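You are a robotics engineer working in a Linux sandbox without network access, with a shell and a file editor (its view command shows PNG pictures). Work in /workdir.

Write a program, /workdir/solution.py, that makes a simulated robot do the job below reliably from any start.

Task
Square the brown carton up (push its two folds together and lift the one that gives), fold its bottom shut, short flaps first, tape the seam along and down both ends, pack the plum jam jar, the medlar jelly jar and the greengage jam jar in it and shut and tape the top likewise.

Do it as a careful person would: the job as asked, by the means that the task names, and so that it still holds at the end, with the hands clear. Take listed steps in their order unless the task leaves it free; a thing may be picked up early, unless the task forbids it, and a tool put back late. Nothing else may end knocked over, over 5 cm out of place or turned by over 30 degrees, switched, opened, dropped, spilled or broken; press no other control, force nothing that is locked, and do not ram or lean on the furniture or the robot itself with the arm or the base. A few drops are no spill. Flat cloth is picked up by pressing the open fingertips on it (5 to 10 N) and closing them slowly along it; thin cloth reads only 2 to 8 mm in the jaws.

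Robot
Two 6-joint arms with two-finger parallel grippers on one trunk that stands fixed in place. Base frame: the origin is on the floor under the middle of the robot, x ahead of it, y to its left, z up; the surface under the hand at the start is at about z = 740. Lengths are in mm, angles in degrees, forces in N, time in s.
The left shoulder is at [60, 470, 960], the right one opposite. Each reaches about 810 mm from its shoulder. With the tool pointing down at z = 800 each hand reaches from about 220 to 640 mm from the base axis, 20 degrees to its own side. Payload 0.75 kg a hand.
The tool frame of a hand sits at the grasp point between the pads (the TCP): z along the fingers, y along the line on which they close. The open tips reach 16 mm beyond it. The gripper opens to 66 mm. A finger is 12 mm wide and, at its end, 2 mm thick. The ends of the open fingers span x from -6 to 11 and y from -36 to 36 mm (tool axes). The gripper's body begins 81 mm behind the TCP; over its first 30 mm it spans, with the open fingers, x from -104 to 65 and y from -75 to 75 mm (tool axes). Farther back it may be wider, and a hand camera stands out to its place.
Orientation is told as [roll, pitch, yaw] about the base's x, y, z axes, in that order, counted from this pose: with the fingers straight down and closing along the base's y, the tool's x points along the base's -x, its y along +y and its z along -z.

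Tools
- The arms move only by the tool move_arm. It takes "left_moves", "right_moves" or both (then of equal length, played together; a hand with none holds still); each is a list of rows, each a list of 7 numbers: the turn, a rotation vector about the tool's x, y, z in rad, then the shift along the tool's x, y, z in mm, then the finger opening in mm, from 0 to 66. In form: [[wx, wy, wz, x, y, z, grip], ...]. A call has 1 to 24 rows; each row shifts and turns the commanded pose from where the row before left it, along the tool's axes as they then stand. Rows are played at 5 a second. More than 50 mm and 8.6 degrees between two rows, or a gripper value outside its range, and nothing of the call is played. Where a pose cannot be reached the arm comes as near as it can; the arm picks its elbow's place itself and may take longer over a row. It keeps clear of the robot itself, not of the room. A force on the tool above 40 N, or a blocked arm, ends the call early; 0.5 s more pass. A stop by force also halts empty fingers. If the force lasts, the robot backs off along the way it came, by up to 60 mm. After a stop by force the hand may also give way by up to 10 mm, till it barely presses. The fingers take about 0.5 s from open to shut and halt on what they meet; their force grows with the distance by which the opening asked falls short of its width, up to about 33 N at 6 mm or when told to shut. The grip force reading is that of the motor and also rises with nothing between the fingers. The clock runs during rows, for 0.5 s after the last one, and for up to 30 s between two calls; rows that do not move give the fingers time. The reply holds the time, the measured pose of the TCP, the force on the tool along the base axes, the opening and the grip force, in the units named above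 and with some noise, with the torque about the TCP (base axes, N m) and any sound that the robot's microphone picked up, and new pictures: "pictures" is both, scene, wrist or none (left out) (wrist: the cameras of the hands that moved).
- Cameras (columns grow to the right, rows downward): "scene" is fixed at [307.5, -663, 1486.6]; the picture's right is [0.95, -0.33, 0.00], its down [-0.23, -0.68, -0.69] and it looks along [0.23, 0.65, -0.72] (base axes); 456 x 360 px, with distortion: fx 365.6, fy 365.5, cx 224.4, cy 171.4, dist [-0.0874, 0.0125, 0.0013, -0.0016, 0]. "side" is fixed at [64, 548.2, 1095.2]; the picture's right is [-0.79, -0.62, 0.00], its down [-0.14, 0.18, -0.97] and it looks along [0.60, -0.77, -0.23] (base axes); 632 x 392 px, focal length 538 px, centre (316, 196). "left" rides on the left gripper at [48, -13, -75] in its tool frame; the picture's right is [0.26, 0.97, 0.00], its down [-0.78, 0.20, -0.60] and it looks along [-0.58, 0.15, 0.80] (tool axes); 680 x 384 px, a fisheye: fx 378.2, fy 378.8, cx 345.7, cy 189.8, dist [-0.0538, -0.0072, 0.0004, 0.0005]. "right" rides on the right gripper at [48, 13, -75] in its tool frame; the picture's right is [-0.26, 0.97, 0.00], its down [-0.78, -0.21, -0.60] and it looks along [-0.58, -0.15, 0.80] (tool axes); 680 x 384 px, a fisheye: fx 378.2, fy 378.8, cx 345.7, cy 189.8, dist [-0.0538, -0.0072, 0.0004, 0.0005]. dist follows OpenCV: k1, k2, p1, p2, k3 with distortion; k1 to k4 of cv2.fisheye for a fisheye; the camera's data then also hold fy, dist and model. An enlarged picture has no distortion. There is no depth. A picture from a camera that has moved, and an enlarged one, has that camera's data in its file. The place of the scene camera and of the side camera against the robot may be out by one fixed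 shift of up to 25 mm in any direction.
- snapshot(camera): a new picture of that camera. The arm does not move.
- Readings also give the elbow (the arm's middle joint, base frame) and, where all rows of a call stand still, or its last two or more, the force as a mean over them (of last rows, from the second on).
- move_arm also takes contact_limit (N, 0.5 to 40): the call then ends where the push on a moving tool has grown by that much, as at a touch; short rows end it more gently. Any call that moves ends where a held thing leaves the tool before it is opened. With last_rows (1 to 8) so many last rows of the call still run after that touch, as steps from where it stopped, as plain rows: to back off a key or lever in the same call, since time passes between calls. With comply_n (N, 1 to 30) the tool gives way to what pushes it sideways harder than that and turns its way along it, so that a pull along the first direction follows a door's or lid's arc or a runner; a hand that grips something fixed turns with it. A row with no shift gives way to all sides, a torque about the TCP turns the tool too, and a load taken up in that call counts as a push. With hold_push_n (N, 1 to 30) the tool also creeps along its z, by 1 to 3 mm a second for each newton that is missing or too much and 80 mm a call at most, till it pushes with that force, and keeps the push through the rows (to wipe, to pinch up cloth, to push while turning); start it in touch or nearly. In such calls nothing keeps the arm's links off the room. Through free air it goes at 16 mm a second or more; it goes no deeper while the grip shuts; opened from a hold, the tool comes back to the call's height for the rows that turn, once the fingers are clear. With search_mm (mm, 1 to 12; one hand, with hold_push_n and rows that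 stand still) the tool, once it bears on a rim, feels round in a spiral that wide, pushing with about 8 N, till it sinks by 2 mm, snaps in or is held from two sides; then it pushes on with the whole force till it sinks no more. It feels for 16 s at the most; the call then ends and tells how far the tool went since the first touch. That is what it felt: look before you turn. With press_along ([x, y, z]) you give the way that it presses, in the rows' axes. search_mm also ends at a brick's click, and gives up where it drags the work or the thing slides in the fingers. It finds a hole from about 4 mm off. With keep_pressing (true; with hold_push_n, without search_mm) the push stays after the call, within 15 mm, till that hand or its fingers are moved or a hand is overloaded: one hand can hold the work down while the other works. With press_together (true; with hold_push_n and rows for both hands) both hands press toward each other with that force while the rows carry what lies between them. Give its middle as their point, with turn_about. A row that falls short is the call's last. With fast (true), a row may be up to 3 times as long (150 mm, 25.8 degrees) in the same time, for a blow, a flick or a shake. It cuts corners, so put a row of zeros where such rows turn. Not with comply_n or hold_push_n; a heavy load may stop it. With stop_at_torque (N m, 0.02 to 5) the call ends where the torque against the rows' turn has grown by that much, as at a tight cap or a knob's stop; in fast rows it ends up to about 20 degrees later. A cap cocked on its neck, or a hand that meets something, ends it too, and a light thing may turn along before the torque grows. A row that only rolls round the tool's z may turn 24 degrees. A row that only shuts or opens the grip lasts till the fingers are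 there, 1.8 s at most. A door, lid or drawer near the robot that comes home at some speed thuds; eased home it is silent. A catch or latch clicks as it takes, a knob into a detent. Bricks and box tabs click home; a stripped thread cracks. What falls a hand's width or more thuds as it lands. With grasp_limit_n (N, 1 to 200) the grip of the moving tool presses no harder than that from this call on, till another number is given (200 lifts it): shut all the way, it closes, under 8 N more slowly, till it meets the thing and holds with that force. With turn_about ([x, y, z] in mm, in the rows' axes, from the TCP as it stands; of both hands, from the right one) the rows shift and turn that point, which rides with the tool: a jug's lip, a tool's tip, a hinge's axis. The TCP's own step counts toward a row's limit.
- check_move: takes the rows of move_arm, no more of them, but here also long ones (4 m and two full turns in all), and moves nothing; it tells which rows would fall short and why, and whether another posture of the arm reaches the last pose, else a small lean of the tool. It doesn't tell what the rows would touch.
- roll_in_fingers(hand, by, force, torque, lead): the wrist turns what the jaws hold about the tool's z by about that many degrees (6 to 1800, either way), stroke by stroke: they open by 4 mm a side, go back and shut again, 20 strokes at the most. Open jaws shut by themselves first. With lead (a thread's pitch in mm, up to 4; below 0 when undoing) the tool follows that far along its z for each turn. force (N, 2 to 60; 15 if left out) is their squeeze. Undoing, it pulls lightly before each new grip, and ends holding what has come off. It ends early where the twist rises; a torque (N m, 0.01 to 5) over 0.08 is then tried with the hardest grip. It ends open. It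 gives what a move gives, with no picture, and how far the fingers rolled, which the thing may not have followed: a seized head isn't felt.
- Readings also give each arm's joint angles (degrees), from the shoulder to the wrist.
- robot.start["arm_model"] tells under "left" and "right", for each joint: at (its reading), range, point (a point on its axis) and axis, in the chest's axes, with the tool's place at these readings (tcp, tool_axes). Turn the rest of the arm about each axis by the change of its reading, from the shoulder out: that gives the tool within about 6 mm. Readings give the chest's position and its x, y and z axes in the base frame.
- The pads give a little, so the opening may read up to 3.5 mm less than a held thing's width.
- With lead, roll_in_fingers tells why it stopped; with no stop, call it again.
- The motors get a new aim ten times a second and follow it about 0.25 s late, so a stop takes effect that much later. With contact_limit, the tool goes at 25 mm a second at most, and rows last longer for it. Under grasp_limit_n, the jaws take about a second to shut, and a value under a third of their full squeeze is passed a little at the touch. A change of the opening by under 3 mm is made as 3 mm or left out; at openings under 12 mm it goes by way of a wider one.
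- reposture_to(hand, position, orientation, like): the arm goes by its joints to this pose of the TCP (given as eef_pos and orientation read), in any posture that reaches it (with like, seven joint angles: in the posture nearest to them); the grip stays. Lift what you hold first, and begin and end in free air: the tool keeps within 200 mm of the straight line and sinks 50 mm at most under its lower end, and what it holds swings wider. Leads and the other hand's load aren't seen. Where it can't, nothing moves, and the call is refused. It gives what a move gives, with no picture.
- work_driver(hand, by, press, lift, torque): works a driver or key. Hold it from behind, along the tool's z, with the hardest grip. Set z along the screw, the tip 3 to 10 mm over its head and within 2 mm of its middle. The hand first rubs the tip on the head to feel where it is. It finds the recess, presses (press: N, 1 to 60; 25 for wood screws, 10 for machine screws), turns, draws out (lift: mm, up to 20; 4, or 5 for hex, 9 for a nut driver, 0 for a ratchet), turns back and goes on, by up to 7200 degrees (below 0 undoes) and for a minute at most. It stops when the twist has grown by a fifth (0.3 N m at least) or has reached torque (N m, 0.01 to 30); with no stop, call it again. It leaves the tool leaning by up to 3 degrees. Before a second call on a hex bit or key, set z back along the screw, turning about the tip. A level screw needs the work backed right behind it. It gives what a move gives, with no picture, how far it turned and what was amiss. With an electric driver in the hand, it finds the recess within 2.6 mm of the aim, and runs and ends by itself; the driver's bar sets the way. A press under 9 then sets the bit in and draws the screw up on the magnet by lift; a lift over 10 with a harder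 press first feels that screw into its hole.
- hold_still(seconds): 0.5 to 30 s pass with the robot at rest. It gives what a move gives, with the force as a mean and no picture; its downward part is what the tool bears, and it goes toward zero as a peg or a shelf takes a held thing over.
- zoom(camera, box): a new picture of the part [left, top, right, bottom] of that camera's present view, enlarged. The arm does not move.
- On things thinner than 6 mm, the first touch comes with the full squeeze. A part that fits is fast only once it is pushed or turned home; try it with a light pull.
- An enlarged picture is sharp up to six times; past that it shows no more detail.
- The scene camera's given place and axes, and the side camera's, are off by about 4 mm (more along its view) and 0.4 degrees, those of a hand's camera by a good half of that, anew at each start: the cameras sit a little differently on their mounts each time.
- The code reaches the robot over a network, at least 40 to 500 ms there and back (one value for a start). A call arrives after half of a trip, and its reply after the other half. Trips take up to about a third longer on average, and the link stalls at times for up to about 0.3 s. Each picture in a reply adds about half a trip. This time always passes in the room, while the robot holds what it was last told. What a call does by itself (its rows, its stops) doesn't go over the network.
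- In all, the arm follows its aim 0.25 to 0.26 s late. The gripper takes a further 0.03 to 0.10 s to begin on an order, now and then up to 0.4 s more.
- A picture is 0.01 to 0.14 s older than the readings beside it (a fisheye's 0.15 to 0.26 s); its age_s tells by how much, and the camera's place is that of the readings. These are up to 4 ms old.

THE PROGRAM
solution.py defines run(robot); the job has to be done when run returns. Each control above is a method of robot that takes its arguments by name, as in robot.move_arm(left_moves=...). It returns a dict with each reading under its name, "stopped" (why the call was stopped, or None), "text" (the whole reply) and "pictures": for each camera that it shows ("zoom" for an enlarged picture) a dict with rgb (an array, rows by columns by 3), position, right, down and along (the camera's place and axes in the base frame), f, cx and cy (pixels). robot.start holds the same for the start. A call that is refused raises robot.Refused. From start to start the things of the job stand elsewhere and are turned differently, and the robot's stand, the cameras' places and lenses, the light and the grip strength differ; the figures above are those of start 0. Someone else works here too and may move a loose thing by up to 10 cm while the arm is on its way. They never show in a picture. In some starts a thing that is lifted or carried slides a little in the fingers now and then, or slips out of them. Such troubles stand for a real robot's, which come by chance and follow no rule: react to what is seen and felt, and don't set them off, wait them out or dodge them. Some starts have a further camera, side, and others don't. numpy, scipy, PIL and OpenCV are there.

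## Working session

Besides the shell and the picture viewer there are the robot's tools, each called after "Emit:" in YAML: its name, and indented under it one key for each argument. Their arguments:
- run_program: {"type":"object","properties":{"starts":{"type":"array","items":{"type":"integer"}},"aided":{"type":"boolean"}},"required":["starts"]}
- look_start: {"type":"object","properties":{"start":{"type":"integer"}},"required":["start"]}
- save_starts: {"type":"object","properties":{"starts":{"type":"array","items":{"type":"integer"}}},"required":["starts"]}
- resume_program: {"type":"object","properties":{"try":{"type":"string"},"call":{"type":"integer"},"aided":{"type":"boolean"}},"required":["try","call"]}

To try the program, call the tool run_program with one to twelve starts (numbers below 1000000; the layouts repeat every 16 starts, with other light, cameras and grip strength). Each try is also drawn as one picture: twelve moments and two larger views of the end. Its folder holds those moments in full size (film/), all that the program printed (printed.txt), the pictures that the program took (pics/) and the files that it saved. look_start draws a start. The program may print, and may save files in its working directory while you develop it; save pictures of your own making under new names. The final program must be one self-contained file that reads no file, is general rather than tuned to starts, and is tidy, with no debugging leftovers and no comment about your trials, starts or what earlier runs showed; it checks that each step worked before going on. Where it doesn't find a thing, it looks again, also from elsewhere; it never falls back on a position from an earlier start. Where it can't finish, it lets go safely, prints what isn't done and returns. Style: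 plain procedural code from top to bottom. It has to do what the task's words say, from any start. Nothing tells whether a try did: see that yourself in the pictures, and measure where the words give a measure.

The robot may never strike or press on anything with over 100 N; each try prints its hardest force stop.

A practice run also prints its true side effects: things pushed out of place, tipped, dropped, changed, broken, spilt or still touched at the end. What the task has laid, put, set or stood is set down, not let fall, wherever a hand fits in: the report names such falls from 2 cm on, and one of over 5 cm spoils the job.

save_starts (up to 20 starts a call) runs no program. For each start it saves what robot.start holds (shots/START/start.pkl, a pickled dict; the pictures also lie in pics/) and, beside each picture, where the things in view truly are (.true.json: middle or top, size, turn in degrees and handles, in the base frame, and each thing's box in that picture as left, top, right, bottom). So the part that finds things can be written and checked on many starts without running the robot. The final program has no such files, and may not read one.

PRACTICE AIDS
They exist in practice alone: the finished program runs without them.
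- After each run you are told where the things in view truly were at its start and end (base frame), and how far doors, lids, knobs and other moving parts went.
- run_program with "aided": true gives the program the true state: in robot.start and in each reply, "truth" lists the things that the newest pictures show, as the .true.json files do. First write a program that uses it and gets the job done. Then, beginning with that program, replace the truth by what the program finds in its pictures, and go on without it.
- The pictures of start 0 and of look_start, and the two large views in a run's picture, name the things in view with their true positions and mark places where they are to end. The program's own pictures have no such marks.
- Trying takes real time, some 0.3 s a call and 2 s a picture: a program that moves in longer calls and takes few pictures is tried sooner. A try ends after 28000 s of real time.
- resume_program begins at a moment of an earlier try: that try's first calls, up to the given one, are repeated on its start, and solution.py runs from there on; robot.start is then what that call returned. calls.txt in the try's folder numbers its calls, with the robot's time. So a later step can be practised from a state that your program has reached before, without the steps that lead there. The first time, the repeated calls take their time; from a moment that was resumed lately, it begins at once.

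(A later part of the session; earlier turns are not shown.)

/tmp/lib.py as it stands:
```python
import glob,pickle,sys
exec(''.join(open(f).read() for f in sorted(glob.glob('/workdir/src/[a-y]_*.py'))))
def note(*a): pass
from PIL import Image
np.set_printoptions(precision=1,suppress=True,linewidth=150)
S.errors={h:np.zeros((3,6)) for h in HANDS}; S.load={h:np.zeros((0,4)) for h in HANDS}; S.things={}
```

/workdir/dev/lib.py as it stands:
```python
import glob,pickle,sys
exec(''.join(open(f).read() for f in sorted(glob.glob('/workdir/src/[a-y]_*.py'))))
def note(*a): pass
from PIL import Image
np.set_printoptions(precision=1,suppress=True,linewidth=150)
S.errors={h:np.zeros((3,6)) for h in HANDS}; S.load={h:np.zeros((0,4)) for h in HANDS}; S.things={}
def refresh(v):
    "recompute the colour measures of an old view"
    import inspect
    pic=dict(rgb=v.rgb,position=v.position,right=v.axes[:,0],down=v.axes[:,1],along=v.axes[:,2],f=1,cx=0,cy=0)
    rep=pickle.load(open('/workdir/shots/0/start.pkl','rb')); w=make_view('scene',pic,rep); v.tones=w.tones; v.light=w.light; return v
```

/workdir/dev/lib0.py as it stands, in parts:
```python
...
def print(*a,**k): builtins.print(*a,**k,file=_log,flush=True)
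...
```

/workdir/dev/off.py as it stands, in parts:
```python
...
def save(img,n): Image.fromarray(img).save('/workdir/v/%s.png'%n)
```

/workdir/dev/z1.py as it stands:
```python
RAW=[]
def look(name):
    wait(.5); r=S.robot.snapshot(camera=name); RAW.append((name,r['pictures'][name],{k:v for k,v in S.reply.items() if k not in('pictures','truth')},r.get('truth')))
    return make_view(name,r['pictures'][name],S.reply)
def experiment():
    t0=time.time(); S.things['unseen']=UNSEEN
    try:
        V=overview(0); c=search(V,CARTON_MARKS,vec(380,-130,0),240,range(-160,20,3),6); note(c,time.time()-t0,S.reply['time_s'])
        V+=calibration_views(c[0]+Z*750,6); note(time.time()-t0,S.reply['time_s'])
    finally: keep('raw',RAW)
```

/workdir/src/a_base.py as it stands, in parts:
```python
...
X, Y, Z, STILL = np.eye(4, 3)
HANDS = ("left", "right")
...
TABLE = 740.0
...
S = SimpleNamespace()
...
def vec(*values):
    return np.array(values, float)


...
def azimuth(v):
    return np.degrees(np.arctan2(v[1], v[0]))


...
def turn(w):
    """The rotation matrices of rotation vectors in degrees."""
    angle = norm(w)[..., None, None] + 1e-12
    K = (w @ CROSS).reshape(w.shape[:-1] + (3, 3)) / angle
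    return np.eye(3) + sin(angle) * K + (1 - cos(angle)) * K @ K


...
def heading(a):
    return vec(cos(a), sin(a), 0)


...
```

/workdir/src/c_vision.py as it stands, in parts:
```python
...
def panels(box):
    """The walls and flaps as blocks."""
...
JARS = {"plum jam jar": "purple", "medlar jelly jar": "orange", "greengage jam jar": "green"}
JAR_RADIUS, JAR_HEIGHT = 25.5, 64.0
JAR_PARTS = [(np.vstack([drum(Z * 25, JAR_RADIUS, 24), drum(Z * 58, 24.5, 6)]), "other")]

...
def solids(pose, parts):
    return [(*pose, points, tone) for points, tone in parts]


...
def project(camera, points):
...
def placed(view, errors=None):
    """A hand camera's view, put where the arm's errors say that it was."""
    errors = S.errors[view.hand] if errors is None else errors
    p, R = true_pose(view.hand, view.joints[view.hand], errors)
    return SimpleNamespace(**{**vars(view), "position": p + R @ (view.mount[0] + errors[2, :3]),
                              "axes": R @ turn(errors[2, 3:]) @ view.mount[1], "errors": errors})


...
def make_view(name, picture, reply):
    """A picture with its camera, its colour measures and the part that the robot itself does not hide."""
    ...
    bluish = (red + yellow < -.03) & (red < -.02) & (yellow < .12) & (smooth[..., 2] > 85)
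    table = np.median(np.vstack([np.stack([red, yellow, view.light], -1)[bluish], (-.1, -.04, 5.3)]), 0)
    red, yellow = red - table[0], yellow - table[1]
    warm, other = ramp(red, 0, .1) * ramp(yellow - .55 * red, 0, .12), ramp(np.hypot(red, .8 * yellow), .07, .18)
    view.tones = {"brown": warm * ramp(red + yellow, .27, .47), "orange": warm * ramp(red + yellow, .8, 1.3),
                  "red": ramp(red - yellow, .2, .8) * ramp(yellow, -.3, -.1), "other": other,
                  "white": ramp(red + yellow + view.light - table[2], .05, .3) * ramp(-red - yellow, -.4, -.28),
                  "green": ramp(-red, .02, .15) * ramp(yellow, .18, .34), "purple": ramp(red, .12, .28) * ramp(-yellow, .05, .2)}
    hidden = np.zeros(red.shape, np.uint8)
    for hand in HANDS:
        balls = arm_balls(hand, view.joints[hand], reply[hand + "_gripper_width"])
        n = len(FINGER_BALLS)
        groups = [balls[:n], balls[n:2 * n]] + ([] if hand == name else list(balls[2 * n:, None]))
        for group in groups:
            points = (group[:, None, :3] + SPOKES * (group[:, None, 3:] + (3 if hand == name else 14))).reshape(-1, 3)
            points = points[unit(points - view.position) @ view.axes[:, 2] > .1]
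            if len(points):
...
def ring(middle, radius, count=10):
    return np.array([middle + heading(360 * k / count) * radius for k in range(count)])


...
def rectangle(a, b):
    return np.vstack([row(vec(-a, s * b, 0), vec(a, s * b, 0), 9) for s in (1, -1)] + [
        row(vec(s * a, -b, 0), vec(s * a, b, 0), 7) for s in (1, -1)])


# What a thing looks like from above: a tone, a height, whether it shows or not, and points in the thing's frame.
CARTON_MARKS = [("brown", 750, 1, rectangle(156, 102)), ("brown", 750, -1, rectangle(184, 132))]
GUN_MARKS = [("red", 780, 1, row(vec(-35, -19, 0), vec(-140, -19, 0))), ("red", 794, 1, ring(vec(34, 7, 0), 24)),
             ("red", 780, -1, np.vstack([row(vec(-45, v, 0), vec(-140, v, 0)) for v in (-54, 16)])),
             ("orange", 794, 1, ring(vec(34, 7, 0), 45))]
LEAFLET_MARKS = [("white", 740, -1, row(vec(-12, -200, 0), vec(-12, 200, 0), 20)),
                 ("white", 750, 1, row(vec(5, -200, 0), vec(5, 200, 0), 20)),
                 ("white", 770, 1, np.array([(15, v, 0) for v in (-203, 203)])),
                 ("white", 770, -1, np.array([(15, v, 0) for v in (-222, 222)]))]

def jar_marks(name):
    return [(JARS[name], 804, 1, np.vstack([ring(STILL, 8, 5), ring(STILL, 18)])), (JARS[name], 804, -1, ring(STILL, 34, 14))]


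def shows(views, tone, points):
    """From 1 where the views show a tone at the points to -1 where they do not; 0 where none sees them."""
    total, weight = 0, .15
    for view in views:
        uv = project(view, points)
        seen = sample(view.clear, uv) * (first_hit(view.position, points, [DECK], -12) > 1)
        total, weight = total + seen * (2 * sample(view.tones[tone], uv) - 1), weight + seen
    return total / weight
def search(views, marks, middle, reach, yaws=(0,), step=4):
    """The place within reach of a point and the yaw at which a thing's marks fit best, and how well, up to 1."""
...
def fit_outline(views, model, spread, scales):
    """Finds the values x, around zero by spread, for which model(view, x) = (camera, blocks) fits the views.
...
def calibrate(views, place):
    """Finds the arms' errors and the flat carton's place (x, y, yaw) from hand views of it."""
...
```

Emit:
run_program:
  starts: [0,6,13,14]
  aided: true

```text
start 0: the program ran to its end; ended at 108 s after 59 calls; force stops 0; side effects: none; picture: runs/063_start0/film.png
truly, at the start (base frame, mm): brown carton middle [497.0, -119.0, 742.0], turned -86.0 degrees; plum jam jar middle [435.0, 91.0, 772.0], turned 158.0 degrees; brown carton inside top [455.0, -122.0, 813.0], turned -86.0 degrees; medlar jelly jar middle [532.0, 63.0, 772.0], turned 121.0 degrees; greengage jam jar middle [642.0, 91.0, 772.0], turned 161.0 degrees; brown carton left bottom flap middle [415.0, -94.0, 748.0], turned to 0.0 degrees (shut 90.0, open 0.0); brown carton front bottom flap middle [413.0, -125.0, 742.0], turned to 0.0 degrees (shut 90.0, open 0.0); brown carton back bottom flap middle [423.0, -264.0, 751.0], turned to 0.0 degrees (shut 90.0, open 0.0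); brown carton left wall middle [495.0, -89.0, 748.0], turned to 2.0 degrees (shut 90.0, open 0.0); brown carton right bottom flap middle [429.0, -294.0, 744.0], turned to -0.0 degrees (shut 90.0, open 0.0); brown carton back wall middle [507.0, -258.0, 751.0], turned to 178.0 degrees (shut 90.0, open 0.0); brown carton right wall middle [509.0, -288.0, 744.0], turned to 2.0 degrees (shut 90.0, open 0.0); brown carton left top flap middle [574.0, -83.0, 748.0], turned to 0.0 degrees (shut 90.0, open 0.0); brown carton front top flap middle [580.0, -112.0, 742.0], turned to 0.0 degrees (shut 90.0, open 0.0); brown carton back top flap middle [591.0, -252.0, 751.0], turned to 0.0 degrees (shut 90.0, open 0.0)
truly, at the end (base frame, mm): brown carton middle [497.0, -119.0, 742.0], turned -86.0 degrees; plum jam jar middle [435.0, 91.0, 772.0], turned 158.0 degrees; brown carton inside top [455.0, -122.0, 813.0], turned -86.0 degrees; medlar jelly jar middle [532.0, 63.0, 772.0], turned 121.0 degrees; greengage jam jar middle [642.0, 91.0, 772.0], turned 161.0 degrees
truly, parts that move: brown carton left bottom flap turns from 90 (shut) to 0 (open) degrees: 0 at the start, 0 to 0 on the way, 0 at the end; brown carton front bottom flap turns from 90 (shut) to 0 (open) degrees: 0 at the start, 0 to 0 on the way, 0 at the end; brown carton back bottom flap turns from 90 (shut) to 0 (open) degrees: 0 at the start, 0 to 0 on the way, 0 at the end; brown carton left wall turns from 90 (shut) to 0 (open) degrees: 2 at the start, 2 to 2 on the way, 2 at the end; brown carton right bottom flap turns from 90 (shut) to 0 (open) degrees: -0 at the start, -0 to -0 on the way, -0 at the end; brown carton back wall turns from 90 (shut) to 0 (open) degrees: 178 at the start,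 178 to 178 on the way, 178 at the end; brown carton right wall turns from 90 (shut) to 0 (open) degrees: 2 at the start, 2 to 2 on the way, 2 at the end; brown carton left top flap turns from 90 (shut) to 0 (open) degrees: 0 at the start, 0 to 0 on the way, 0 at the end

start 6: the program ran to its end; ended at 101 s after 58 calls; force stops 0; side effects: none; picture: runs/063_start6/film.png
truly, at the start (base frame, mm): brown carton middle [268.0, -156.0, 742.0], turned -92.0 degrees; plum jam jar middle [379.0, 238.0, 772.0], turned -120.0 degrees; brown carton inside top [226.0, -154.0, 813.0], turned -92.0 degrees; medlar jelly jar middle [323.0, 158.0, 772.0], turned -87.0 degrees; greengage jam jar middle [417.0, 37.0, 772.0], turned 110.0 degrees; brown carton left top flap middle [349.0, -129.0, 748.0], turned to 0.0 degrees (shut 90.0, open 0.0); brown carton left wall middle [270.0, -126.0, 748.0], turned to 2.0 degrees (shut 90.0, open 0.0); brown carton front top flap middle [352.0, -159.0, 742.0], turned to 0.0 degrees (shut 90.0, open 0.0); brown carton left bottom flap middle [190.0, -122.0, 748.0], turned to 0.0 degrees (shut 90.0, open 0.0); brown carton back top flap middle [347.0, -299.0, 751.0], turned to 0.0 degrees (shut 90.0, open 0.0); brown carton back wall middle [263.0, -295.0, 751.0], turned to 178.0 degrees (shut 90.0, open 0.0); brown carton front bottom flap middle [185.0, -152.0, 742.0], turned to 0.0 degrees (shut 90.0, open 0.0); brown carton right top flap middle [342.0, -329.0, 744.0], turned to -0.0 degrees (shut 90.0, open 0.0); brown carton right wall middle [262.0, -326.0, 744.0], turned to 2.0 degrees (shut 90.0, open 0.0); leaflet middle [610.0, -202.0, 873.0], turned -86.0 degrees; brown carton back bottom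 flap middle [179.0, -292.0, 751.0], turned to 0.0 degrees (shut 90.0, open 0.0)
truly, at the end (base frame, mm): brown carton middle [268.0, -156.0, 742.0], turned -92.0 degrees; plum jam jar middle [379.0, 238.0, 772.0], turned -120.0 degrees; brown carton inside top [226.0, -154.0, 813.0], turned -92.0 degrees; medlar jelly jar middle [323.0, 158.0, 772.0], turned -87.0 degrees; greengage jam jar middle [417.0, 37.0, 772.0], turned 110.0 degrees
truly, parts that move: brown carton left top flap turns from 90 (shut) to 0 (open) degrees: 0 at the start, 0 to 0 on the way, 0 at the end; brown carton left wall turns from 90 (shut) to 0 (open) degrees: 2 at the start, 2 to 2 on the way, 2 at the end; brown carton front top flap turns from 90 (shut) to 0 (open) degrees: 0 at the start, 0 to 0 on the way, 0 at the end; brown carton left bottom flap turns from 90 (shut) to 0 (open) degrees: 0 at the start, 0 to 0 on the way, 0 at the end; brown carton back top flap turns from 90 (shut) to 0 (open) degrees: 0 at the start, 0 to 0 on the way, 0 at the end; brown carton back wall turns from 90 (shut) to 0 (open) degrees: 178 at the start, 178 to 178 on the way, 178 at the end; brown carton front bottom flap turns from 90 (shut) to 0 (open) degrees: 0 at the start, 0 to 0 on the way, 0 at the end; brown carton right top flap turns from 90 (shut) to 0 (open) degrees: -0 at the start, -0 to -0 on the way, -0 at the end

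start 13: the program ran to its end; ended at 121 s after 59 calls; force stops 0; side effects: none; picture: runs/063_start13/film.png
truly, at the start (base frame, mm): brown carton middle [359.0, -215.0, 742.0], turned -6.0 degrees; plum jam jar middle [404.0, -14.0, 772.0], turned 19.0 degrees; brown carton inside top [354.0, -256.0, 813.0], turned -6.0 degrees; medlar jelly jar middle [434.0, 85.0, 772.0], turned -146.0 degrees; greengage jam jar middle [553.0, 38.0, 772.0], turned -20.0 degrees; brown carton back bottom flap middle [488.0, -314.0, 751.0], turned to 0.0 degrees (shut 90.0, open 0.0); red tape gun middle [405.0, -503.0, 769.0], turned -7.0 degrees; brown carton right bottom flap middle [519.0, -313.0, 744.0], turned to -0.0 degrees (shut 90.0, open 0.0); brown carton front bottom flap middle [349.0, -298.0, 742.0], turned to 0.0 degrees (shut 90.0, open 0.0); brown carton left bottom flap middle [320.0, -291.0, 748.0], turned to 0.0 degrees (shut 90.0, open 0.0); brown carton back wall middle [498.0, -230.0, 751.0], turned to 178.0 degrees (shut 90.0, open 0.0); brown carton left top flap middle [338.0, -132.0, 748.0], turned to 0.0 degrees (shut 90.0, open 0.0); brown carton front top flap middle [368.0, -131.0, 742.0], turned to 0.0 degrees (shut 90.0, open 0.0); brown carton left wall middle [329.0, -211.0, 748.0], turned to 2.0 degrees (shut 90.0, open 0.0); brown carton back top flap middle [507.0, -147.0, 751.0], turned to 0.0 degrees (shut 90.0, open 0.0); leaflet middle [746.0, -266.0, 873.0], turned -80.0 degrees
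truly, at the end (base frame, mm): brown carton middle [359.0, -215.0, 742.0], turned -6.0 degrees; plum jam jar middle [404.0, -14.0, 772.0], turned 19.0 degrees; brown carton inside top [354.0, -256.0, 813.0], turned -6.0 degrees; medlar jelly jar middle [434.0, 85.0, 772.0], turned -146.0 degrees; greengage jam jar middle [553.0, 38.0, 772.0], turned -20.0 degrees
truly, parts that move: brown carton back bottom flap turns from 90 (shut) to 0 (open) degrees: 0 at the start, 0 to 0 on the way, 0 at the end; brown carton right bottom flap turns from 90 (shut) to 0 (open) degrees: -0 at the start, -0 to -0 on the way, -0 at the end; brown carton front bottom flap turns from 90 (shut) to 0 (open) degrees: 0 at the start, 0 to 0 on the way, 0 at the end; brown carton left bottom flap turns from 90 (shut) to 0 (open) degrees: 0 at the start, 0 to 0 on the way, 0 at the end; brown carton back wall turns from 90 (shut) to 0 (open) degrees: 178 at the start, 178 to 178 on the way, 178 at the end; brown carton left top flap turns from 90 (shut) to 0 (open) degrees: 0 at the start, 0 to 0 on the way, 0 at the end; brown carton front top flap turns from 90 (shut) to 0 (open) degrees: 0 at the start, 0 to 0 on the way, 0 at the end; brown carton left wall turns from 90 (shut) to 0 (open) degrees: 2 at the start, 2 to 2 on the way, 2 at the end

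start 14: the program ran to its end; ended at 110 s after 58 calls; force stops 0; side effects: none; picture: runs/063_start14/film.png
truly, at the start (base frame, mm): brown carton middle [281.0, -178.0, 742.0], turned -83.0 degrees; plum jam jar middle [507.0, 77.0, 772.0], turned 62.0 degrees; brown carton inside top [239.0, -183.0, 813.0], turned -83.0 degrees; medlar jelly jar middle [393.0, 205.0, 772.0], turned 174.0 degrees; greengage jam jar middle [342.0, 19.0, 772.0], turned -60.0 degrees; brown carton left top flap middle [357.0, -139.0, 748.0], turned to 0.0 degrees (shut 90.0, open 0.0); brown carton front top flap middle [364.0, -169.0, 742.0], turned to 0.0 degrees (shut 90.0, open 0.0); brown carton left wall middle [278.0, -148.0, 748.0], turned to 2.0 degrees (shut 90.0, open 0.0); brown carton back top flap middle [381.0, -307.0, 751.0], turned to 0.0 degrees (shut 90.0, open 0.0); brown carton back wall middle [298.0, -317.0, 751.0], turned to 178.0 degrees (shut 90.0, open 0.0); brown carton right top flap middle [380.0, -338.0, 744.0], turned to -0.0 degrees (shut 90.0, open 0.0); brown carton left bottom flap middle [198.0, -158.0, 748.0], turned to 0.0 degrees (shut 90.0, open 0.0); brown carton right wall middle [301.0, -347.0, 744.0], turned to 2.0 degrees (shut 90.0, open 0.0); brown carton front bottom flap middle [198.0, -188.0, 742.0], turned to 0.0 degrees (shut 90.0, open 0.0); brown carton back bottom flap middle [214.0, -327.0, 751.0], turned to 0.0 degrees (shut 90.0, open 0.0); brown carton right bottom flap middle [222.0, -357.0, 744.0], turned to -0.0 degrees (shut 90.0, open 0.0)
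truly, at the end (base frame, mm): brown carton middle [281.0, -178.0, 742.0], turned -83.0 degrees; plum jam jar middle [507.0, 77.0, 772.0], turned 62.0 degrees; brown carton inside top [239.0, -183.0, 813.0], turned -83.0 degrees; medlar jelly jar middle [393.0, 205.0, 772.0], turned 174.0 degrees; greengage jam jar middle [342.0, 19.0, 772.0], turned -60.0 degrees
truly, parts that move: brown carton left top flap turns from 90 (shut) to 0 (open) degrees: 0 at the start, 0 to 0 on the way, 0 at the end; brown carton front top flap turns from 90 (shut) to 0 (open) degrees: 0 at the start, 0 to 0 on the way, 0 at the end; brown carton left wall turns from 90 (shut) to 0 (open) degrees: 2 at the start, 2 to 2 on the way, 2 at the end; brown carton back top flap turns from 90 (shut) to 0 (open) degrees: 0 at the start, 0 to 0 on the way, 0 at the end; brown carton back wall turns from 90 (shut) to 0 (open) degrees: 178 at the start, 178 to 178 on the way, 178 at the end; brown carton right top flap turns from 90 (shut) to 0 (open) degrees: -0 at the start, -0 to -0 on the way, -0 at the end; brown carton left bottom flap turns from 90 (shut) to 0 (open) degrees: 0 at the start, 0 to 0 on the way, 0 at the end; brown carton right wall turns from 90 (shut) to 0 (open) degrees: 2 at the start, 2 to 2 on the way, 2 at the end
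```

```bash
cd /workdir; cat runs/063_*/log.txt; cat > /tmp/t35.py <<'E'
exec(open('/workdir/dev/lib.py').read())
import time
ims=[]
for d in sys.argv[1:]:
    S.errors={h:np.zeros((3,6)) for h in HANDS}; V=[];T={}
    for n,p,r,t in pickle.load(open('/workdir/runs/%s/raw.pkl'%d,'rb')): V.append(make_view(n,p,r)); T.update({x['name']:x for x in t or []})
    t=T['brown carton']; print(d,'true',vec(*t['centre'])+70*heading(t['yaw']),t['yaw'])
    t0=time.time(); c=search(V[:4],CARTON_MARKS,vec(380,-130,0),240,range(-160,20,3),6)
    pl,n=calibrate(V[4:],vec(*c[0][:2],c[1])); print(c,pl,n,'%.1fs'%(time.time()-t0)); V=[placed(v) for v in V]
    for h in HANDS: print('  ',S.errors[h].ravel())
    for n in JARS: p,_,s=search(V,jar_marks(n),vec(430,170,0),330); print('  ',n[:5],(p-T[n]['centre'])[:2],'%.2f'%s,end='')
    p,y,s=search(V,GUN_MARKS,vec(430,-480,0),260,range(0,360,4)); t=T['red tape gun']; print('\n   gun',(p-t['centre'])[:2],y,t['yaw'],'%.2f'%s,t['centre'])
    p,y,s=search(V,LEAFLET_MARKS,vec(620,-150,0),230,range(-30,31,3),6); t=T['leaflet']; print('   leaf',(p-t['centre']+66*heading(t['yaw']+90))[:2],y,t['yaw']+90,'%.2f'%s,p,'%.1fs'%(time.time()-t0))
    line=np.arange(-750,750,4.); g=np.arange(100,1000,4.)[:,None,None]*X+line[:,None]*Y
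    ims.append(np.hstack([(shows(V,t,g+Z*z)*127+128).astype(np.uint8)[::-1,::-1] for t,z in(('brown',750),('white',750),('other',740))]))
Image.fromarray(np.vstack(ims)).save('/workdir/v/a.png')
E
python3 /tmp/t35.py 063_start0 063_start6 063_start13 063_start14
```

```text
((482 -202 0) -85 0.52) 19.1 22
86 108
((422 -202 0) -10 0.66) 21 24
98 120
((290 -256 0) -82 0.51) 20 23
91 110
((278 -220 0) -85 0.53) 19.2 21
85 101
063_start0 true [ 501.9 -188.8  742. ] -86.0
(array([ 482., -202.,    0.]), -85, np.float32(0.51839083)) [ 497.1 -187.8  -85.6] 6 4.2s
   [ 1.6  0.5 -0.  -4.8  0.3 -0.6 -0.  -1.  -1.  -0.1  0.1 -0.1  0.8 -1.4  1.1  0.1 -0.5  0.1]
   [ 1.5  0.1  0.7 -4.  -0.5  0.6  0.   1.   0.5 -0.  -0.2  0.1  0.4  0.9  0.6  0.  -0.  -0. ]
   plum  [-9. -1.] 0.65   medla [-14.  -5.] 0.37   green [-16.  -5.] 0.75
   gun [-5. 11.] 8 10.0 0.65 [539.0, -491.0, 769.0]Traceback (most recent call last):
  File "/tmp/t35.py", line 13, in <module>
    p,y,s=search(V,LEAFLET_MARKS,vec(620,-150,0),230,range(-30,31,3),6); t=T['leaflet']; print('   leaf',(p-t['centre']+66*heading(t['yaw']+90))[:2],y,t['yaw']+90,'%.2f'%s,p,'%.1fs'%(time.time()-t0))
                                                                           ~^^^^^^^^^^^
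KeyError: 'leaflet'
```

```bash
cd /workdir; sed -i "s/t=T\['leaflet'\]/t=T.get('leaflet',dict(centre=vec(0,0,0),yaw=-90))/" /tmp/t35.py; python3 /tmp/t35.py 063_start0 063_start6 063_start13 063_start14
```

```text
063_start0 true [ 501.9 -188.8  742. ] -86.0
(array([ 482., -202.,    0.]), -85, np.float32(0.51839083)) [ 497.1 -187.8  -85.6] 6 4.0s
   [ 1.6  0.5 -0.  -4.8  0.3 -0.6 -0.  -1.  -1.  -0.1  0.1 -0.1  0.8 -1.4  1.1  0.1 -0.5  0.1]
   [ 1.5  0.1  0.7 -4.  -0.5  0.6  0.   1.   0.5 -0.  -0.2  0.1  0.4  0.9  0.6  0.  -0.  -0. ]
   plum  [-9. -1.] 0.65   medla [-14.  -5.] 0.37   green [-16.  -5.] 0.75
   gun [-5. 11.] 8 10.0 0.65 [539.0, -491.0, 769.0]
   leaf [ 818. -150.] 0 0 0.96 [ 752. -150.    0.] 5.4s
063_start6 true [ 265.6 -226.   742. ] -92.0
(array([ 278., -220.,    0.]), -85, np.float32(0.5265876)) [ 258.9 -230.   -92.4] 6 4.1s
   [ 0.5  0.4 -0.6  0.6 -0.1 -2.6 -0.1 -1.9  0.1 -0.1  0.2 -0.   0.9  1.5  0.3  0.2 -0.6 -0. ]
   [ 0.2 -0.3  0.7 -2.4  1.9  2.2  0.1  1.9 -1.6 -0.1 -0.1  0.  -2.5 -0.4  5.7 -0.1 -0.   0.1]
   plum  [-5. -8.] 0.57   medla [ -9. -28.] 0.29   green [-11. -11.] 0.60
   gun [-13.   6.] 0 2.0 0.51 [483.0, -506.0, 769.0]
   leaf [-38.2 -15.4] 6 4.0 0.96 [ 506. -222.    0.] 5.6s
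063_start13 true [ 428.6 -222.3  742. ] -6.0
(array([ 422., -202.,    0.]), -10, np.float32(0.66466606)) [ 423.  -224.5   -7.1] 6 4.1s
   [ 1.   0.6 -0.4 -1.7 -0.5  2.  -0.2 -1.6 -0.7  0.1 -0.2 -0.1 -0.5 -0.1  1.  -0.2 -0.4 -0.1]
   [ 0.5 -0.4  0.6 -2.8  1.9  0.3  0.2  1.6 -2.4  0.  -0.   0.   2.  -1.  -2.9 -0.1 -0.3  0. ]
   plum  [-6. -4.] 0.80   medla [-8. -7.] 0.32   green [-11.  -8.] 0.53
   gun [-7.  7.] 348 -7.0 0.70 [405.0, -503.0, 769.0]
   leaf [-37.  -10.5] 9 10.0 0.91 [ 644. -288.    0.] 5.4s
063_start14 true [ 289.5 -247.5  742. ] -83.0
(array([ 290., -256.,    0.]), -82, np.float32(0.50985533)) [ 293.6 -245.6  -82.6] 6 4.2s
   [ 1.3  0.6 -0.1 -4.8 -1.7 -1.1 -0.4 -2.6 -0.1 -0.1  0.1 -0.1 -1.4  1.1  2.4  0.2 -0.2 -0.1]
   [ 0.1 -0.1 -0.4  0.5 -0.3 -1.3  0.4  2.6 -2.6 -0.   0.1  0.   1.6  0.8 -1.5 -0.2 -0.2  0. ]
   plum  [-9. -3.] 0.61   medla [ -7. -39.] 0.58   green [ 0. -1.] 0.67
   gun [ 6. 14.] 8 9.0 0.43 [444.0, -622.0, 769.0]
   leaf [-25.    2.7] 0 -2.0 0.95 [ 596. -126.    0.] 5.7s
```

```bash
cd /workdir; cat > /tmp/t36.py <<'E'
exec(open('/workdir/dev/lib.py').read())
rows=[]
for d in sys.argv[1:]:
    S.errors={h:np.zeros((3,6)) for h in HANDS}; V=[];T={}
    for n,p,r,t in pickle.load(open('/workdir/runs/%s/raw.pkl'%d,'rb'))[:4]: V.append(make_view(n,p,r)); T.update({x['name']:x for x in t or []})
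    row_=[]
    for n,tone in JARS.items():
      for v in V[:2]:
        u=project(v,vec(*T[n]['centre'])+Z*15).astype(int); u=np.clip(u,50,[630,334]); w=(slice(u[1]-50,u[1]+50),slice(u[0]-50,u[0]+50))
        row_+=[v.rgb[w],np.dstack([(v.tones[tone][w]*255).astype(np.uint8)]*3)]
    rows.append(np.hstack(row_))
Image.fromarray(np.vstack(rows)).save('/workdir/v/a.png')
E
python3 /tmp/t36.py 063_start0 063_start6 063_start13 063_start14
```

```text
(no output)
```

View /workdir/v/a.png

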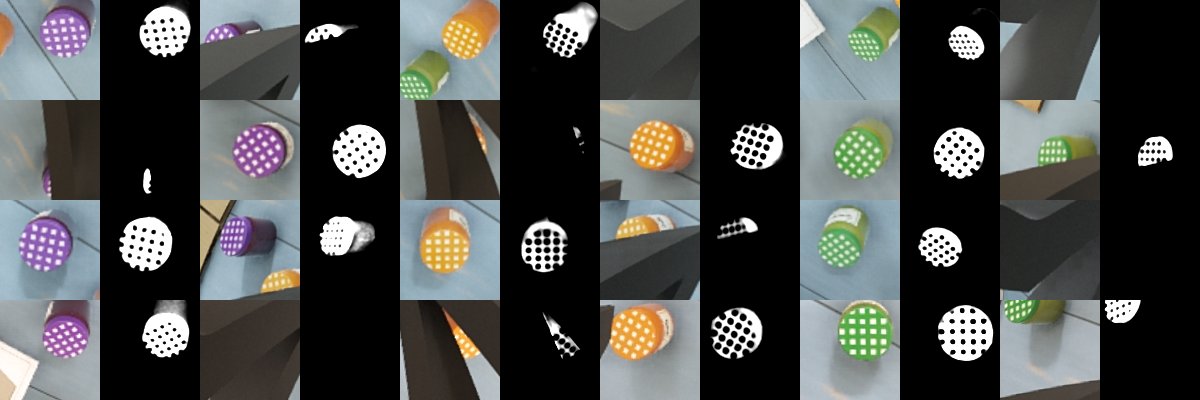

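```bash
cd /workdir; cat dev/e3.py; for r in 012 013 014; do echo "# $r"; cut -c1-170 runs/${r}_start4/log.txt | tail -24; done; ls runs/014_start4 | head -30 | tr '\n' ' '; head -3 runs/014_start4/calls.txt
```

```text
def run(robot):
    init(robot)
    both((S.cmd['left'][0]+A(5,35,15),),(S.cmd['right'][0]+A(0,-50,0),),step=10)
    C,R,al=state('free',('side','scene')); eL,eT,eB=R.T
    def Rt(s,t): return frame(s*eL*np.sin(np.radians(t))-Z*np.cos(np.radians(t)),s*eT)
    RL=Rt(1,55); RR=Rt(-1,65)
    W=walls(al); d=R@W['left'][1]; FR=C+R@(W['right'][0]-70*W['right'][1])
    def pts(a,gap):
        tilt=max(0,a-90); dd=eL*np.cos(np.radians(min(a,90)))+Z*np.sin(np.radians(min(a,90))); n=np.cross(eT,dd)
        FL=FR+200*(-eL*np.cos(np.radians(tilt))+Z*np.sin(np.radians(tilt)))
        return FL+dd*30-n*(3.5+gap), FR+dd*118+n*(3.5+gap)
    l,r=pts(al,30); both(tip('left',l+40*Z,RL,60),tip('right',r,RR,60),step=15); both(tip('left',l,RL),tip('right',r,RR)); rep('left'); rep('right')
    l,r=pts(al,0); both(tip('left',l,RL),tip('right',r,RR),step=5); state('c')
    for a in (90,110,125,138):
        l,r=pts(a,-6); both(tip('left',l+10*Z,RL),tip('right',r+5*Z,RR),step=6); state('a%d'%a)
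    for a in (125,110,90):
        l,r=pts(a,-4); both(tip('left',l,RL),tip('right',r,RR),step=6)
    state('back')
    l,r=pts(90,40); both(tip('left',l,RL),tip('right',r,RR),step=6); state('rel')
# 012
down right 0 low 750.9
down left 0 low 739.5
down right 0 low 736.4
 t=26.6 left p=[429.3 104.8 751.2] err=[ 0.3 -0.1  2.9] rerr=[ 0.  -0.2 -0.2] F=[1.  0.7 1.8] w=0.0 q=[ 27.9  50.2   0.   89.4  69.5  53.6 -39.4]
 t=26.6 right p=[ 323.3 -281.6  755.7] err=[0. 0. 0.] rerr=[0.  0.  0.1] F=[-0.4 -0.5 -0.7] w=50.2 q=[  14.8   26.8    0.   143.9  109.5   37.6 -166.8]
STOPPED stopped in row 12 (right hand): the force on the tool passed its limit at 42 N (the readings are from after th
touch [2.0] [401.0, 1.0, 744.0] -104.0 1 ('l', [3.0, 6.0, 0.0], [-1.0, 6.0, 3.0]) ('r', [-4.0, -16.0, -10.0], [-3.0, -7.0, -4.0])
lift [2.0] [403.0, 2.0, 754.0] -104.0 7 ('l', [4.0, 6.0, 0.0], [-1.0, 6.0, 2.0]) ('r', [0.0, -12.0, -6.0], [2.0, -5.0, -4.0])
[433.9 101.6 740. ]
a25 [24.7] [412.0, 10.0, 742.0] -104.0 0 ('l', [12.0, 16.0, -0.0], [-1.0, 11.0, 4.0]) ('r', [6.0, -29.0, -10.0], [-4.0, -14.0, 1.0])
a40 [39.5] [412.0, 10.0, 742.0] -104.0 0 ('l', [12.0, 16.0, -0.0], [0.0, 10.0, 3.0]) ('r', [5.0, -20.0, -7.0], [-2.0, -11.0, 3.0])
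a60 [59.7] [410.0, 10.0, 743.0] -102.0 0 ('l', [13.0, 16.0, -0.0], [0.0, 9.0, 2.0]) ('r', [4.0, -15.0, -1.0], [-2.0, -8.0, 5.0])
a80 [84.1] [409.0, 8.0, 744.0] -102.0 1 ('l', [11.0, 13.0, -0.0], [2.0, 6.0, 0.0]) ('r', [2.0, -8.0, 6.0], [-3.0, -6.0, 9.0])
a90 [100.3] [401.0, -5.0, 745.0] -101.0 2 ('l', [1.0, 2.0, -0.0], [-0.0, 2.0, -0.0]) ('r', [-2.0, -8.0, 3.0], [-3.0, -4.0, 4.0])
a100 [115.0] [404.0, -16.0, 748.0] -102.0 4 ('l', [10.0, 11.0, 0.0], [1.0, 6.0, 1.0]) ('r', [1.0, -12.0, -0.0], [-5.0, -9.0, 5.0])
rel [97.9] [399.0, -9.0, 744.0] -100.0 1 ('l', [-2.0, -2.0, 0.0], [-1.0, 1.0, 0.0]) ('r', [-3.0, -5.0, -8.0], [4.0, 3.0, -2.0])
rel [74.5] [399.0, -10.0, 743.0] -100.0 1 ('l', [-3.0, -3.0, 0.0], [-1.0, 1.0, 1.0]) ('r', [-3.0, -5.0, -6.0], [4.0, 3.0, -3.0])
rel10 [74.4] [399.0, -10.0, 743.0] -100.0 1 ('l', [-3.0, -3.0, -0.0], [0.0, 1.0, -0.0]) ('r', [-4.0, -6.0, -6.0], [2.0, 2.0, -2.0])
# 013
free al 59.400000000000006 C [392. -45. 804.] eL [-17. -99.   0.] eT [ 99. -17.   0.]  ('l', [-2.0, -4.0, -8.0], [6.0, -3.0, -4.0]) ('r', [2.0, 2.0, 1.0], [4.0, 3.0, -2.0
 t=76.4 left p=[416.8 111.9 800.5] err=[-2.1 -1.6  2.7] rerr=[-0.4  0.1 -0.5] F=[-3.   1.   1.9] w=60.2 q=[  27.    41.2    0.    99.5   77.6   53.6 -131.4]
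 t=76.4 right p=[ 365.2 -207.5  843.4] err=[0.4 2.1 6.1] rerr=[ 0.4 -0.3  0.3] F=[-2.4 -0.7  2.6] w=60.0 q=[  16.9   24.9    0.   134.1  105.6   57.7 -158.1]
c al 58.900000000000006 C [391. -44. 814.] eL [-20. -98.   8.] eT [ 98. -20.   0.]  ('l', [3.0, 2.0, 4.0], [-4.0, 4.0, 4.0]) ('r', [-2.0, -2.0, -3.0], [-1.0, -1.0, -4.0])
a90 al 50.900000000000006 C [396. -14. 865.] eL [-18. -83.  52.] eT [ 98. -21.  -0.]  ('l', [-0.0, 0.0, -9.0], [5.0, -2.0, -4.0]) ('r', [-1.0, -3.0, -2.0], [-1.0, -0.0, -
a110 al 50.19999999999999 C [402. -15. 863.] eL [-14. -85.  51.] eT [ 99. -16.   0.]  ('l', [-1.0, 3.0, -13.0], [-0.0, -0.0, -2.0]) ('r', [-0.0, -3.0, -1.0], [-0.0, -1.0,
a125 al 46.8 C [410.   9. 832.] eL [-11. -96.  27.] eT [ 99. -12.   0.]  ('l', [-2.0, 1.0, -12.0], [0.0, 0.0, -3.0]) ('r', [-0.0, -3.0, -0.0], [0.0, -1.0, -2.0])
a138 al 55.0 C [416.  52. 801.] eL [  -8. -100.   -0.] eT [100.  -8.   0.]  ('l', [-3.0, 1.0, -14.0], [1.0, 1.0, -3.0]) ('r', [-1.0, -2.0, 0.0], [1.0, -1.0, -2.0])
back al 12.9 C [414.  25. 759.] eL [  -8. -100.   -0.] eT [100.  -8.   0.]  ('l', [-3.0, -3.0, 5.0], [-4.0, 3.0, 3.0]) ('r', [0.0, 1.0, 6.0], [1.0, 1.0, -0.0])
rel al 11.599999999999994 C [416.  34. 758.] eL [  -7. -100.   -0.] eT [100.  -7.   0.]  ('l', [-2.0, -4.0, -5.0], [5.0, -3.0, -2.0]) ('r', [1.0, 2.0, 1.0], [3.0, 0.0, -4
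# 014
s al 100.4 C [403.   6. 816.] eL [-19. -98.  -3.] eT [ 98. -19.   0.]  ('l', [0.0, 0.0, 0.0], [-0.0, 3.0, -1.0]) ('r', [0.0, 0.0, 0.0], [-3.0, -5.0, 4.0])
140.5147810628687 94.55655101319306
b15 al 129.2 C [408.   4. 814.] eL [-21. -97. -12.] eT [ 98. -21.   0.]  ('l', [10.0, 10.0, 0.0], [2.0, 6.0, 1.0]) ('r', [3.0, -7.0, -6.0], [-5.0, -9.0, 2.0])
l30 al 128.6 C [401.   9. 812.] eL [-18. -98. -10.] eT [ 98. -18.   1.]  ('l', [-7.0, -10.0, -6.0], [5.0, -3.0, -2.0]) ('r', [-2.0, -0.0, -5.0], [-2.0, -5.0, 1.0])
lfar al 121.6 C [404.  13. 803.] eL [-20. -98.   0.] eT [ 98. -20.   0.]  ('l', [-2.0, -8.0, -9.0], [5.0, -3.0, -3.0]) ('r', [-1.0, 1.0, -4.0], [-2.0, -3.0, 2.0])
b25 al 129.3 C [407.  24. 798.] eL [-20. -98.  -0.] eT [ 98. -20.  -0.]  ('l', [-3.0, -8.0, -9.0], [5.0, -2.0, -2.0]) ('r', [-1.0, -1.0, -4.0], [-3.0, -4.0, 2.0])
b35 al 135.0 C [411.  39. 793.] eL [-21. -98.  -0.] eT [ 98. -21.  -0.]  ('l', [-3.0, -8.0, -8.0], [5.0, -1.0, -3.0]) ('r', [0.0, -0.0, -0.0], [-3.0, -5.0, 5.0])
b45 al 135.0 C [421.  60. 793.] eL [-22. -98.  -0.] eT [ 98. -22.  -0.]  ('l', [-3.0, -8.0, -8.0], [5.0, -2.0, -2.0]) ('r', [6.0, 3.0, 15.0], [-5.0, -9.0, 17.0])
back al 126.0 C [419.  53. 802.] eL [-22. -97.   3.] eT [ 98. -22.  -0.]  ('l', [-3.0, -8.0, -7.0], [4.0, -1.0, -2.0]) ('r', [-1.0, 4.0, -10.0], [4.0, 4.0, -2.0])
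rel al 125.8 C [419.  53. 801.] eL [-22. -97.   2.] eT [ 98. -22.   0.]  ('l', [-4.0, -8.0, -6.0], [2.0, -0.0, -0.0]) ('r', [-1.0, 4.0, -7.0], [4.0, 2.0, -2.0])
00_s.pkl 00_s.png 01_s.pkl 01_s.png 02_b15.pkl 02_b15.png 03_l30.pkl 03_l30.png 04_lfar.pkl 04_lfar.png 05_b25.pkl 05_b25.png 06_b35.pkl 06_b35.png 07_b45.pkl 07_b45.png 08_back.pkl 08_back.png 09_rel.pkl 09_rel.png calls.txt film film.png log.txt pics printed.txt solution.py 1 0.1 s snapshot
2 4.4 s move_arm
3 5.7 s move_arm
```

```bash
cd /workdir; python3 - <<'E'
s=open('src/c_vision.py').read()
s=s.replace('''    hidden = np.zeros(red.shape, np.uint8)''','''    for tone in (*JARS.values(), "other"):
        view.tones[tone] = cv2.morphologyEx(view.tones[tone], cv2.MORPH_CLOSE, LID_CHECK)
    hidden = np.zeros(red.shape, np.uint8)''')
s=s.replace('''JAR_PARTS = [''','''LID_CHECK = cv2.getStructuringElement(cv2.MORPH_ELLIPSE, (13, 13))  # Fills the white checks on the lids.
JAR_PARTS = [''')
s=s.replace('''CARTON_MARKS = [("brown", 750, 1, rectangle(156, 102)), ("brown", 750, -1, rectangle(184, 132))]
''','')
s=s.replace('''def jar_marks(name):
    return [(JARS[name], 804, 1, np.vstack([ring(STILL, 8, 5), ring(STILL, 18)])), (JARS[name], 804, -1, ring(STILL, 34, 14))]
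''','''def jar_marks(name):
    return [(JARS[name], 804, 1, np.vstack([ring(STILL, 8, 5), ring(STILL, 19)])), (JARS[name], 804, -1, ring(STILL, 33, 14))]


def carton_marks(box):
    """The marks of a carton that lies or stands as the given one does."""
    axes = turn(Z * azimuth(box.axes[:, 0]))
    reach = np.array([np.abs((middle - box.middle) @ axes) + np.abs(axes.T @ own) @ half for middle, own, half in panels(box)])
    half, top = reach.max(0)[:2], box.middle[2] + reach[::3, 2].max()
    return [("brown", z, sign, rectangle(*half - 15 * sign)) for z in (TABLE + 8, top - 3) for sign in (1, -1)]
''')
open('src/c_vision.py','w').write(s)
E
cat > /tmp/t37.py <<'E'
exec(open('/workdir/dev/lib.py').read())
for f in sorted(glob.glob('/workdir/runs/059_start4/jar*.pkl')):
    v,t=pickle.load(open(f,'rb')); refresh(v); n=t['name']; tr=vec(*t['centre'])-vec(5,-1.5,0)
    p,_,s=search([v],jar_marks(n),tr+vec(40,-50,0),130,step=3)
    x,_,sh=fit_outline([v],lambda v,x:(v,solids((p+vec(*x,TABLE),np.eye(3)),JAR_PARTS)),vec(8,8),(16,10,6,4,2.5,1.5))
    print(n,(p-tr)[:2],'%.2f'%s,(p-tr)[:2]+x,'%.2f'%sh,project(v,tr+Z*32))
E
python3 /tmp/t37.py; sed -i 's/CARTON_MARKS/carton_marks(flat_carton(0,0,0))/' /tmp/t35.py dev/z1.py; cat >> /tmp/t35.py <<'E'
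E
python3 /tmp/t35.py 063_start0 063_start6 063_start13 063_start14 | grep -E "plum|array"
```

```text
medlar jelly jar [ 4. -2.] 0.45 [ 0.8 -1.5] 1.00 [351.3  32.3]
plum jam jar [1. 1.] 0.62 [-1.5  0.4] 1.00 [353.6  16. ]
greengage jam jar [ 1. -2.] 0.66 [ 1.2 -1. ] 1.00 [345.7  23.9]
medlar jelly jar [ 1. -2.] 0.58 [ 1.1 -1.7] 1.00 [339.7  26.8]
greengage jam jar [-2. -2.] 0.66 [-1.8 -2.2] 1.00 [337.5  35.6]
(array([ 482., -202.,    0.]), -85, np.float32(0.52364194)) [ 497.1 -187.8  -85.6] 6 4.6s
   plum  [-9. -1.] 0.83   medla [-10.  -1.] 0.56   green [-12.  -5.] 0.87
(array([ 278., -220.,    0.]), -85, np.float32(0.52543056)) [ 258.9 -230.   -92.4] 6 4.7s
   plum  [-5. -8.] 0.73   medla [ -9. -16.] 0.34   green [-11. -11.] 0.74
(array([ 428., -202.,    0.]), -10, np.float32(0.65348715)) [ 423.1 -224.5   -7.1] 6 4.4s
   plum  [-6. -4.] 0.83   medla [-4. -7.] 0.70   green [-7. -8.] 0.76
(array([ 290., -256.,    0.]), -82, np.float32(0.51025885)) [ 293.6 -245.6  -82.6] 6 4.6s
   plum  [-9. -3.] 0.73   medla [ -7. -39.] 0.47   green [ 0. -1.] 0.79
```

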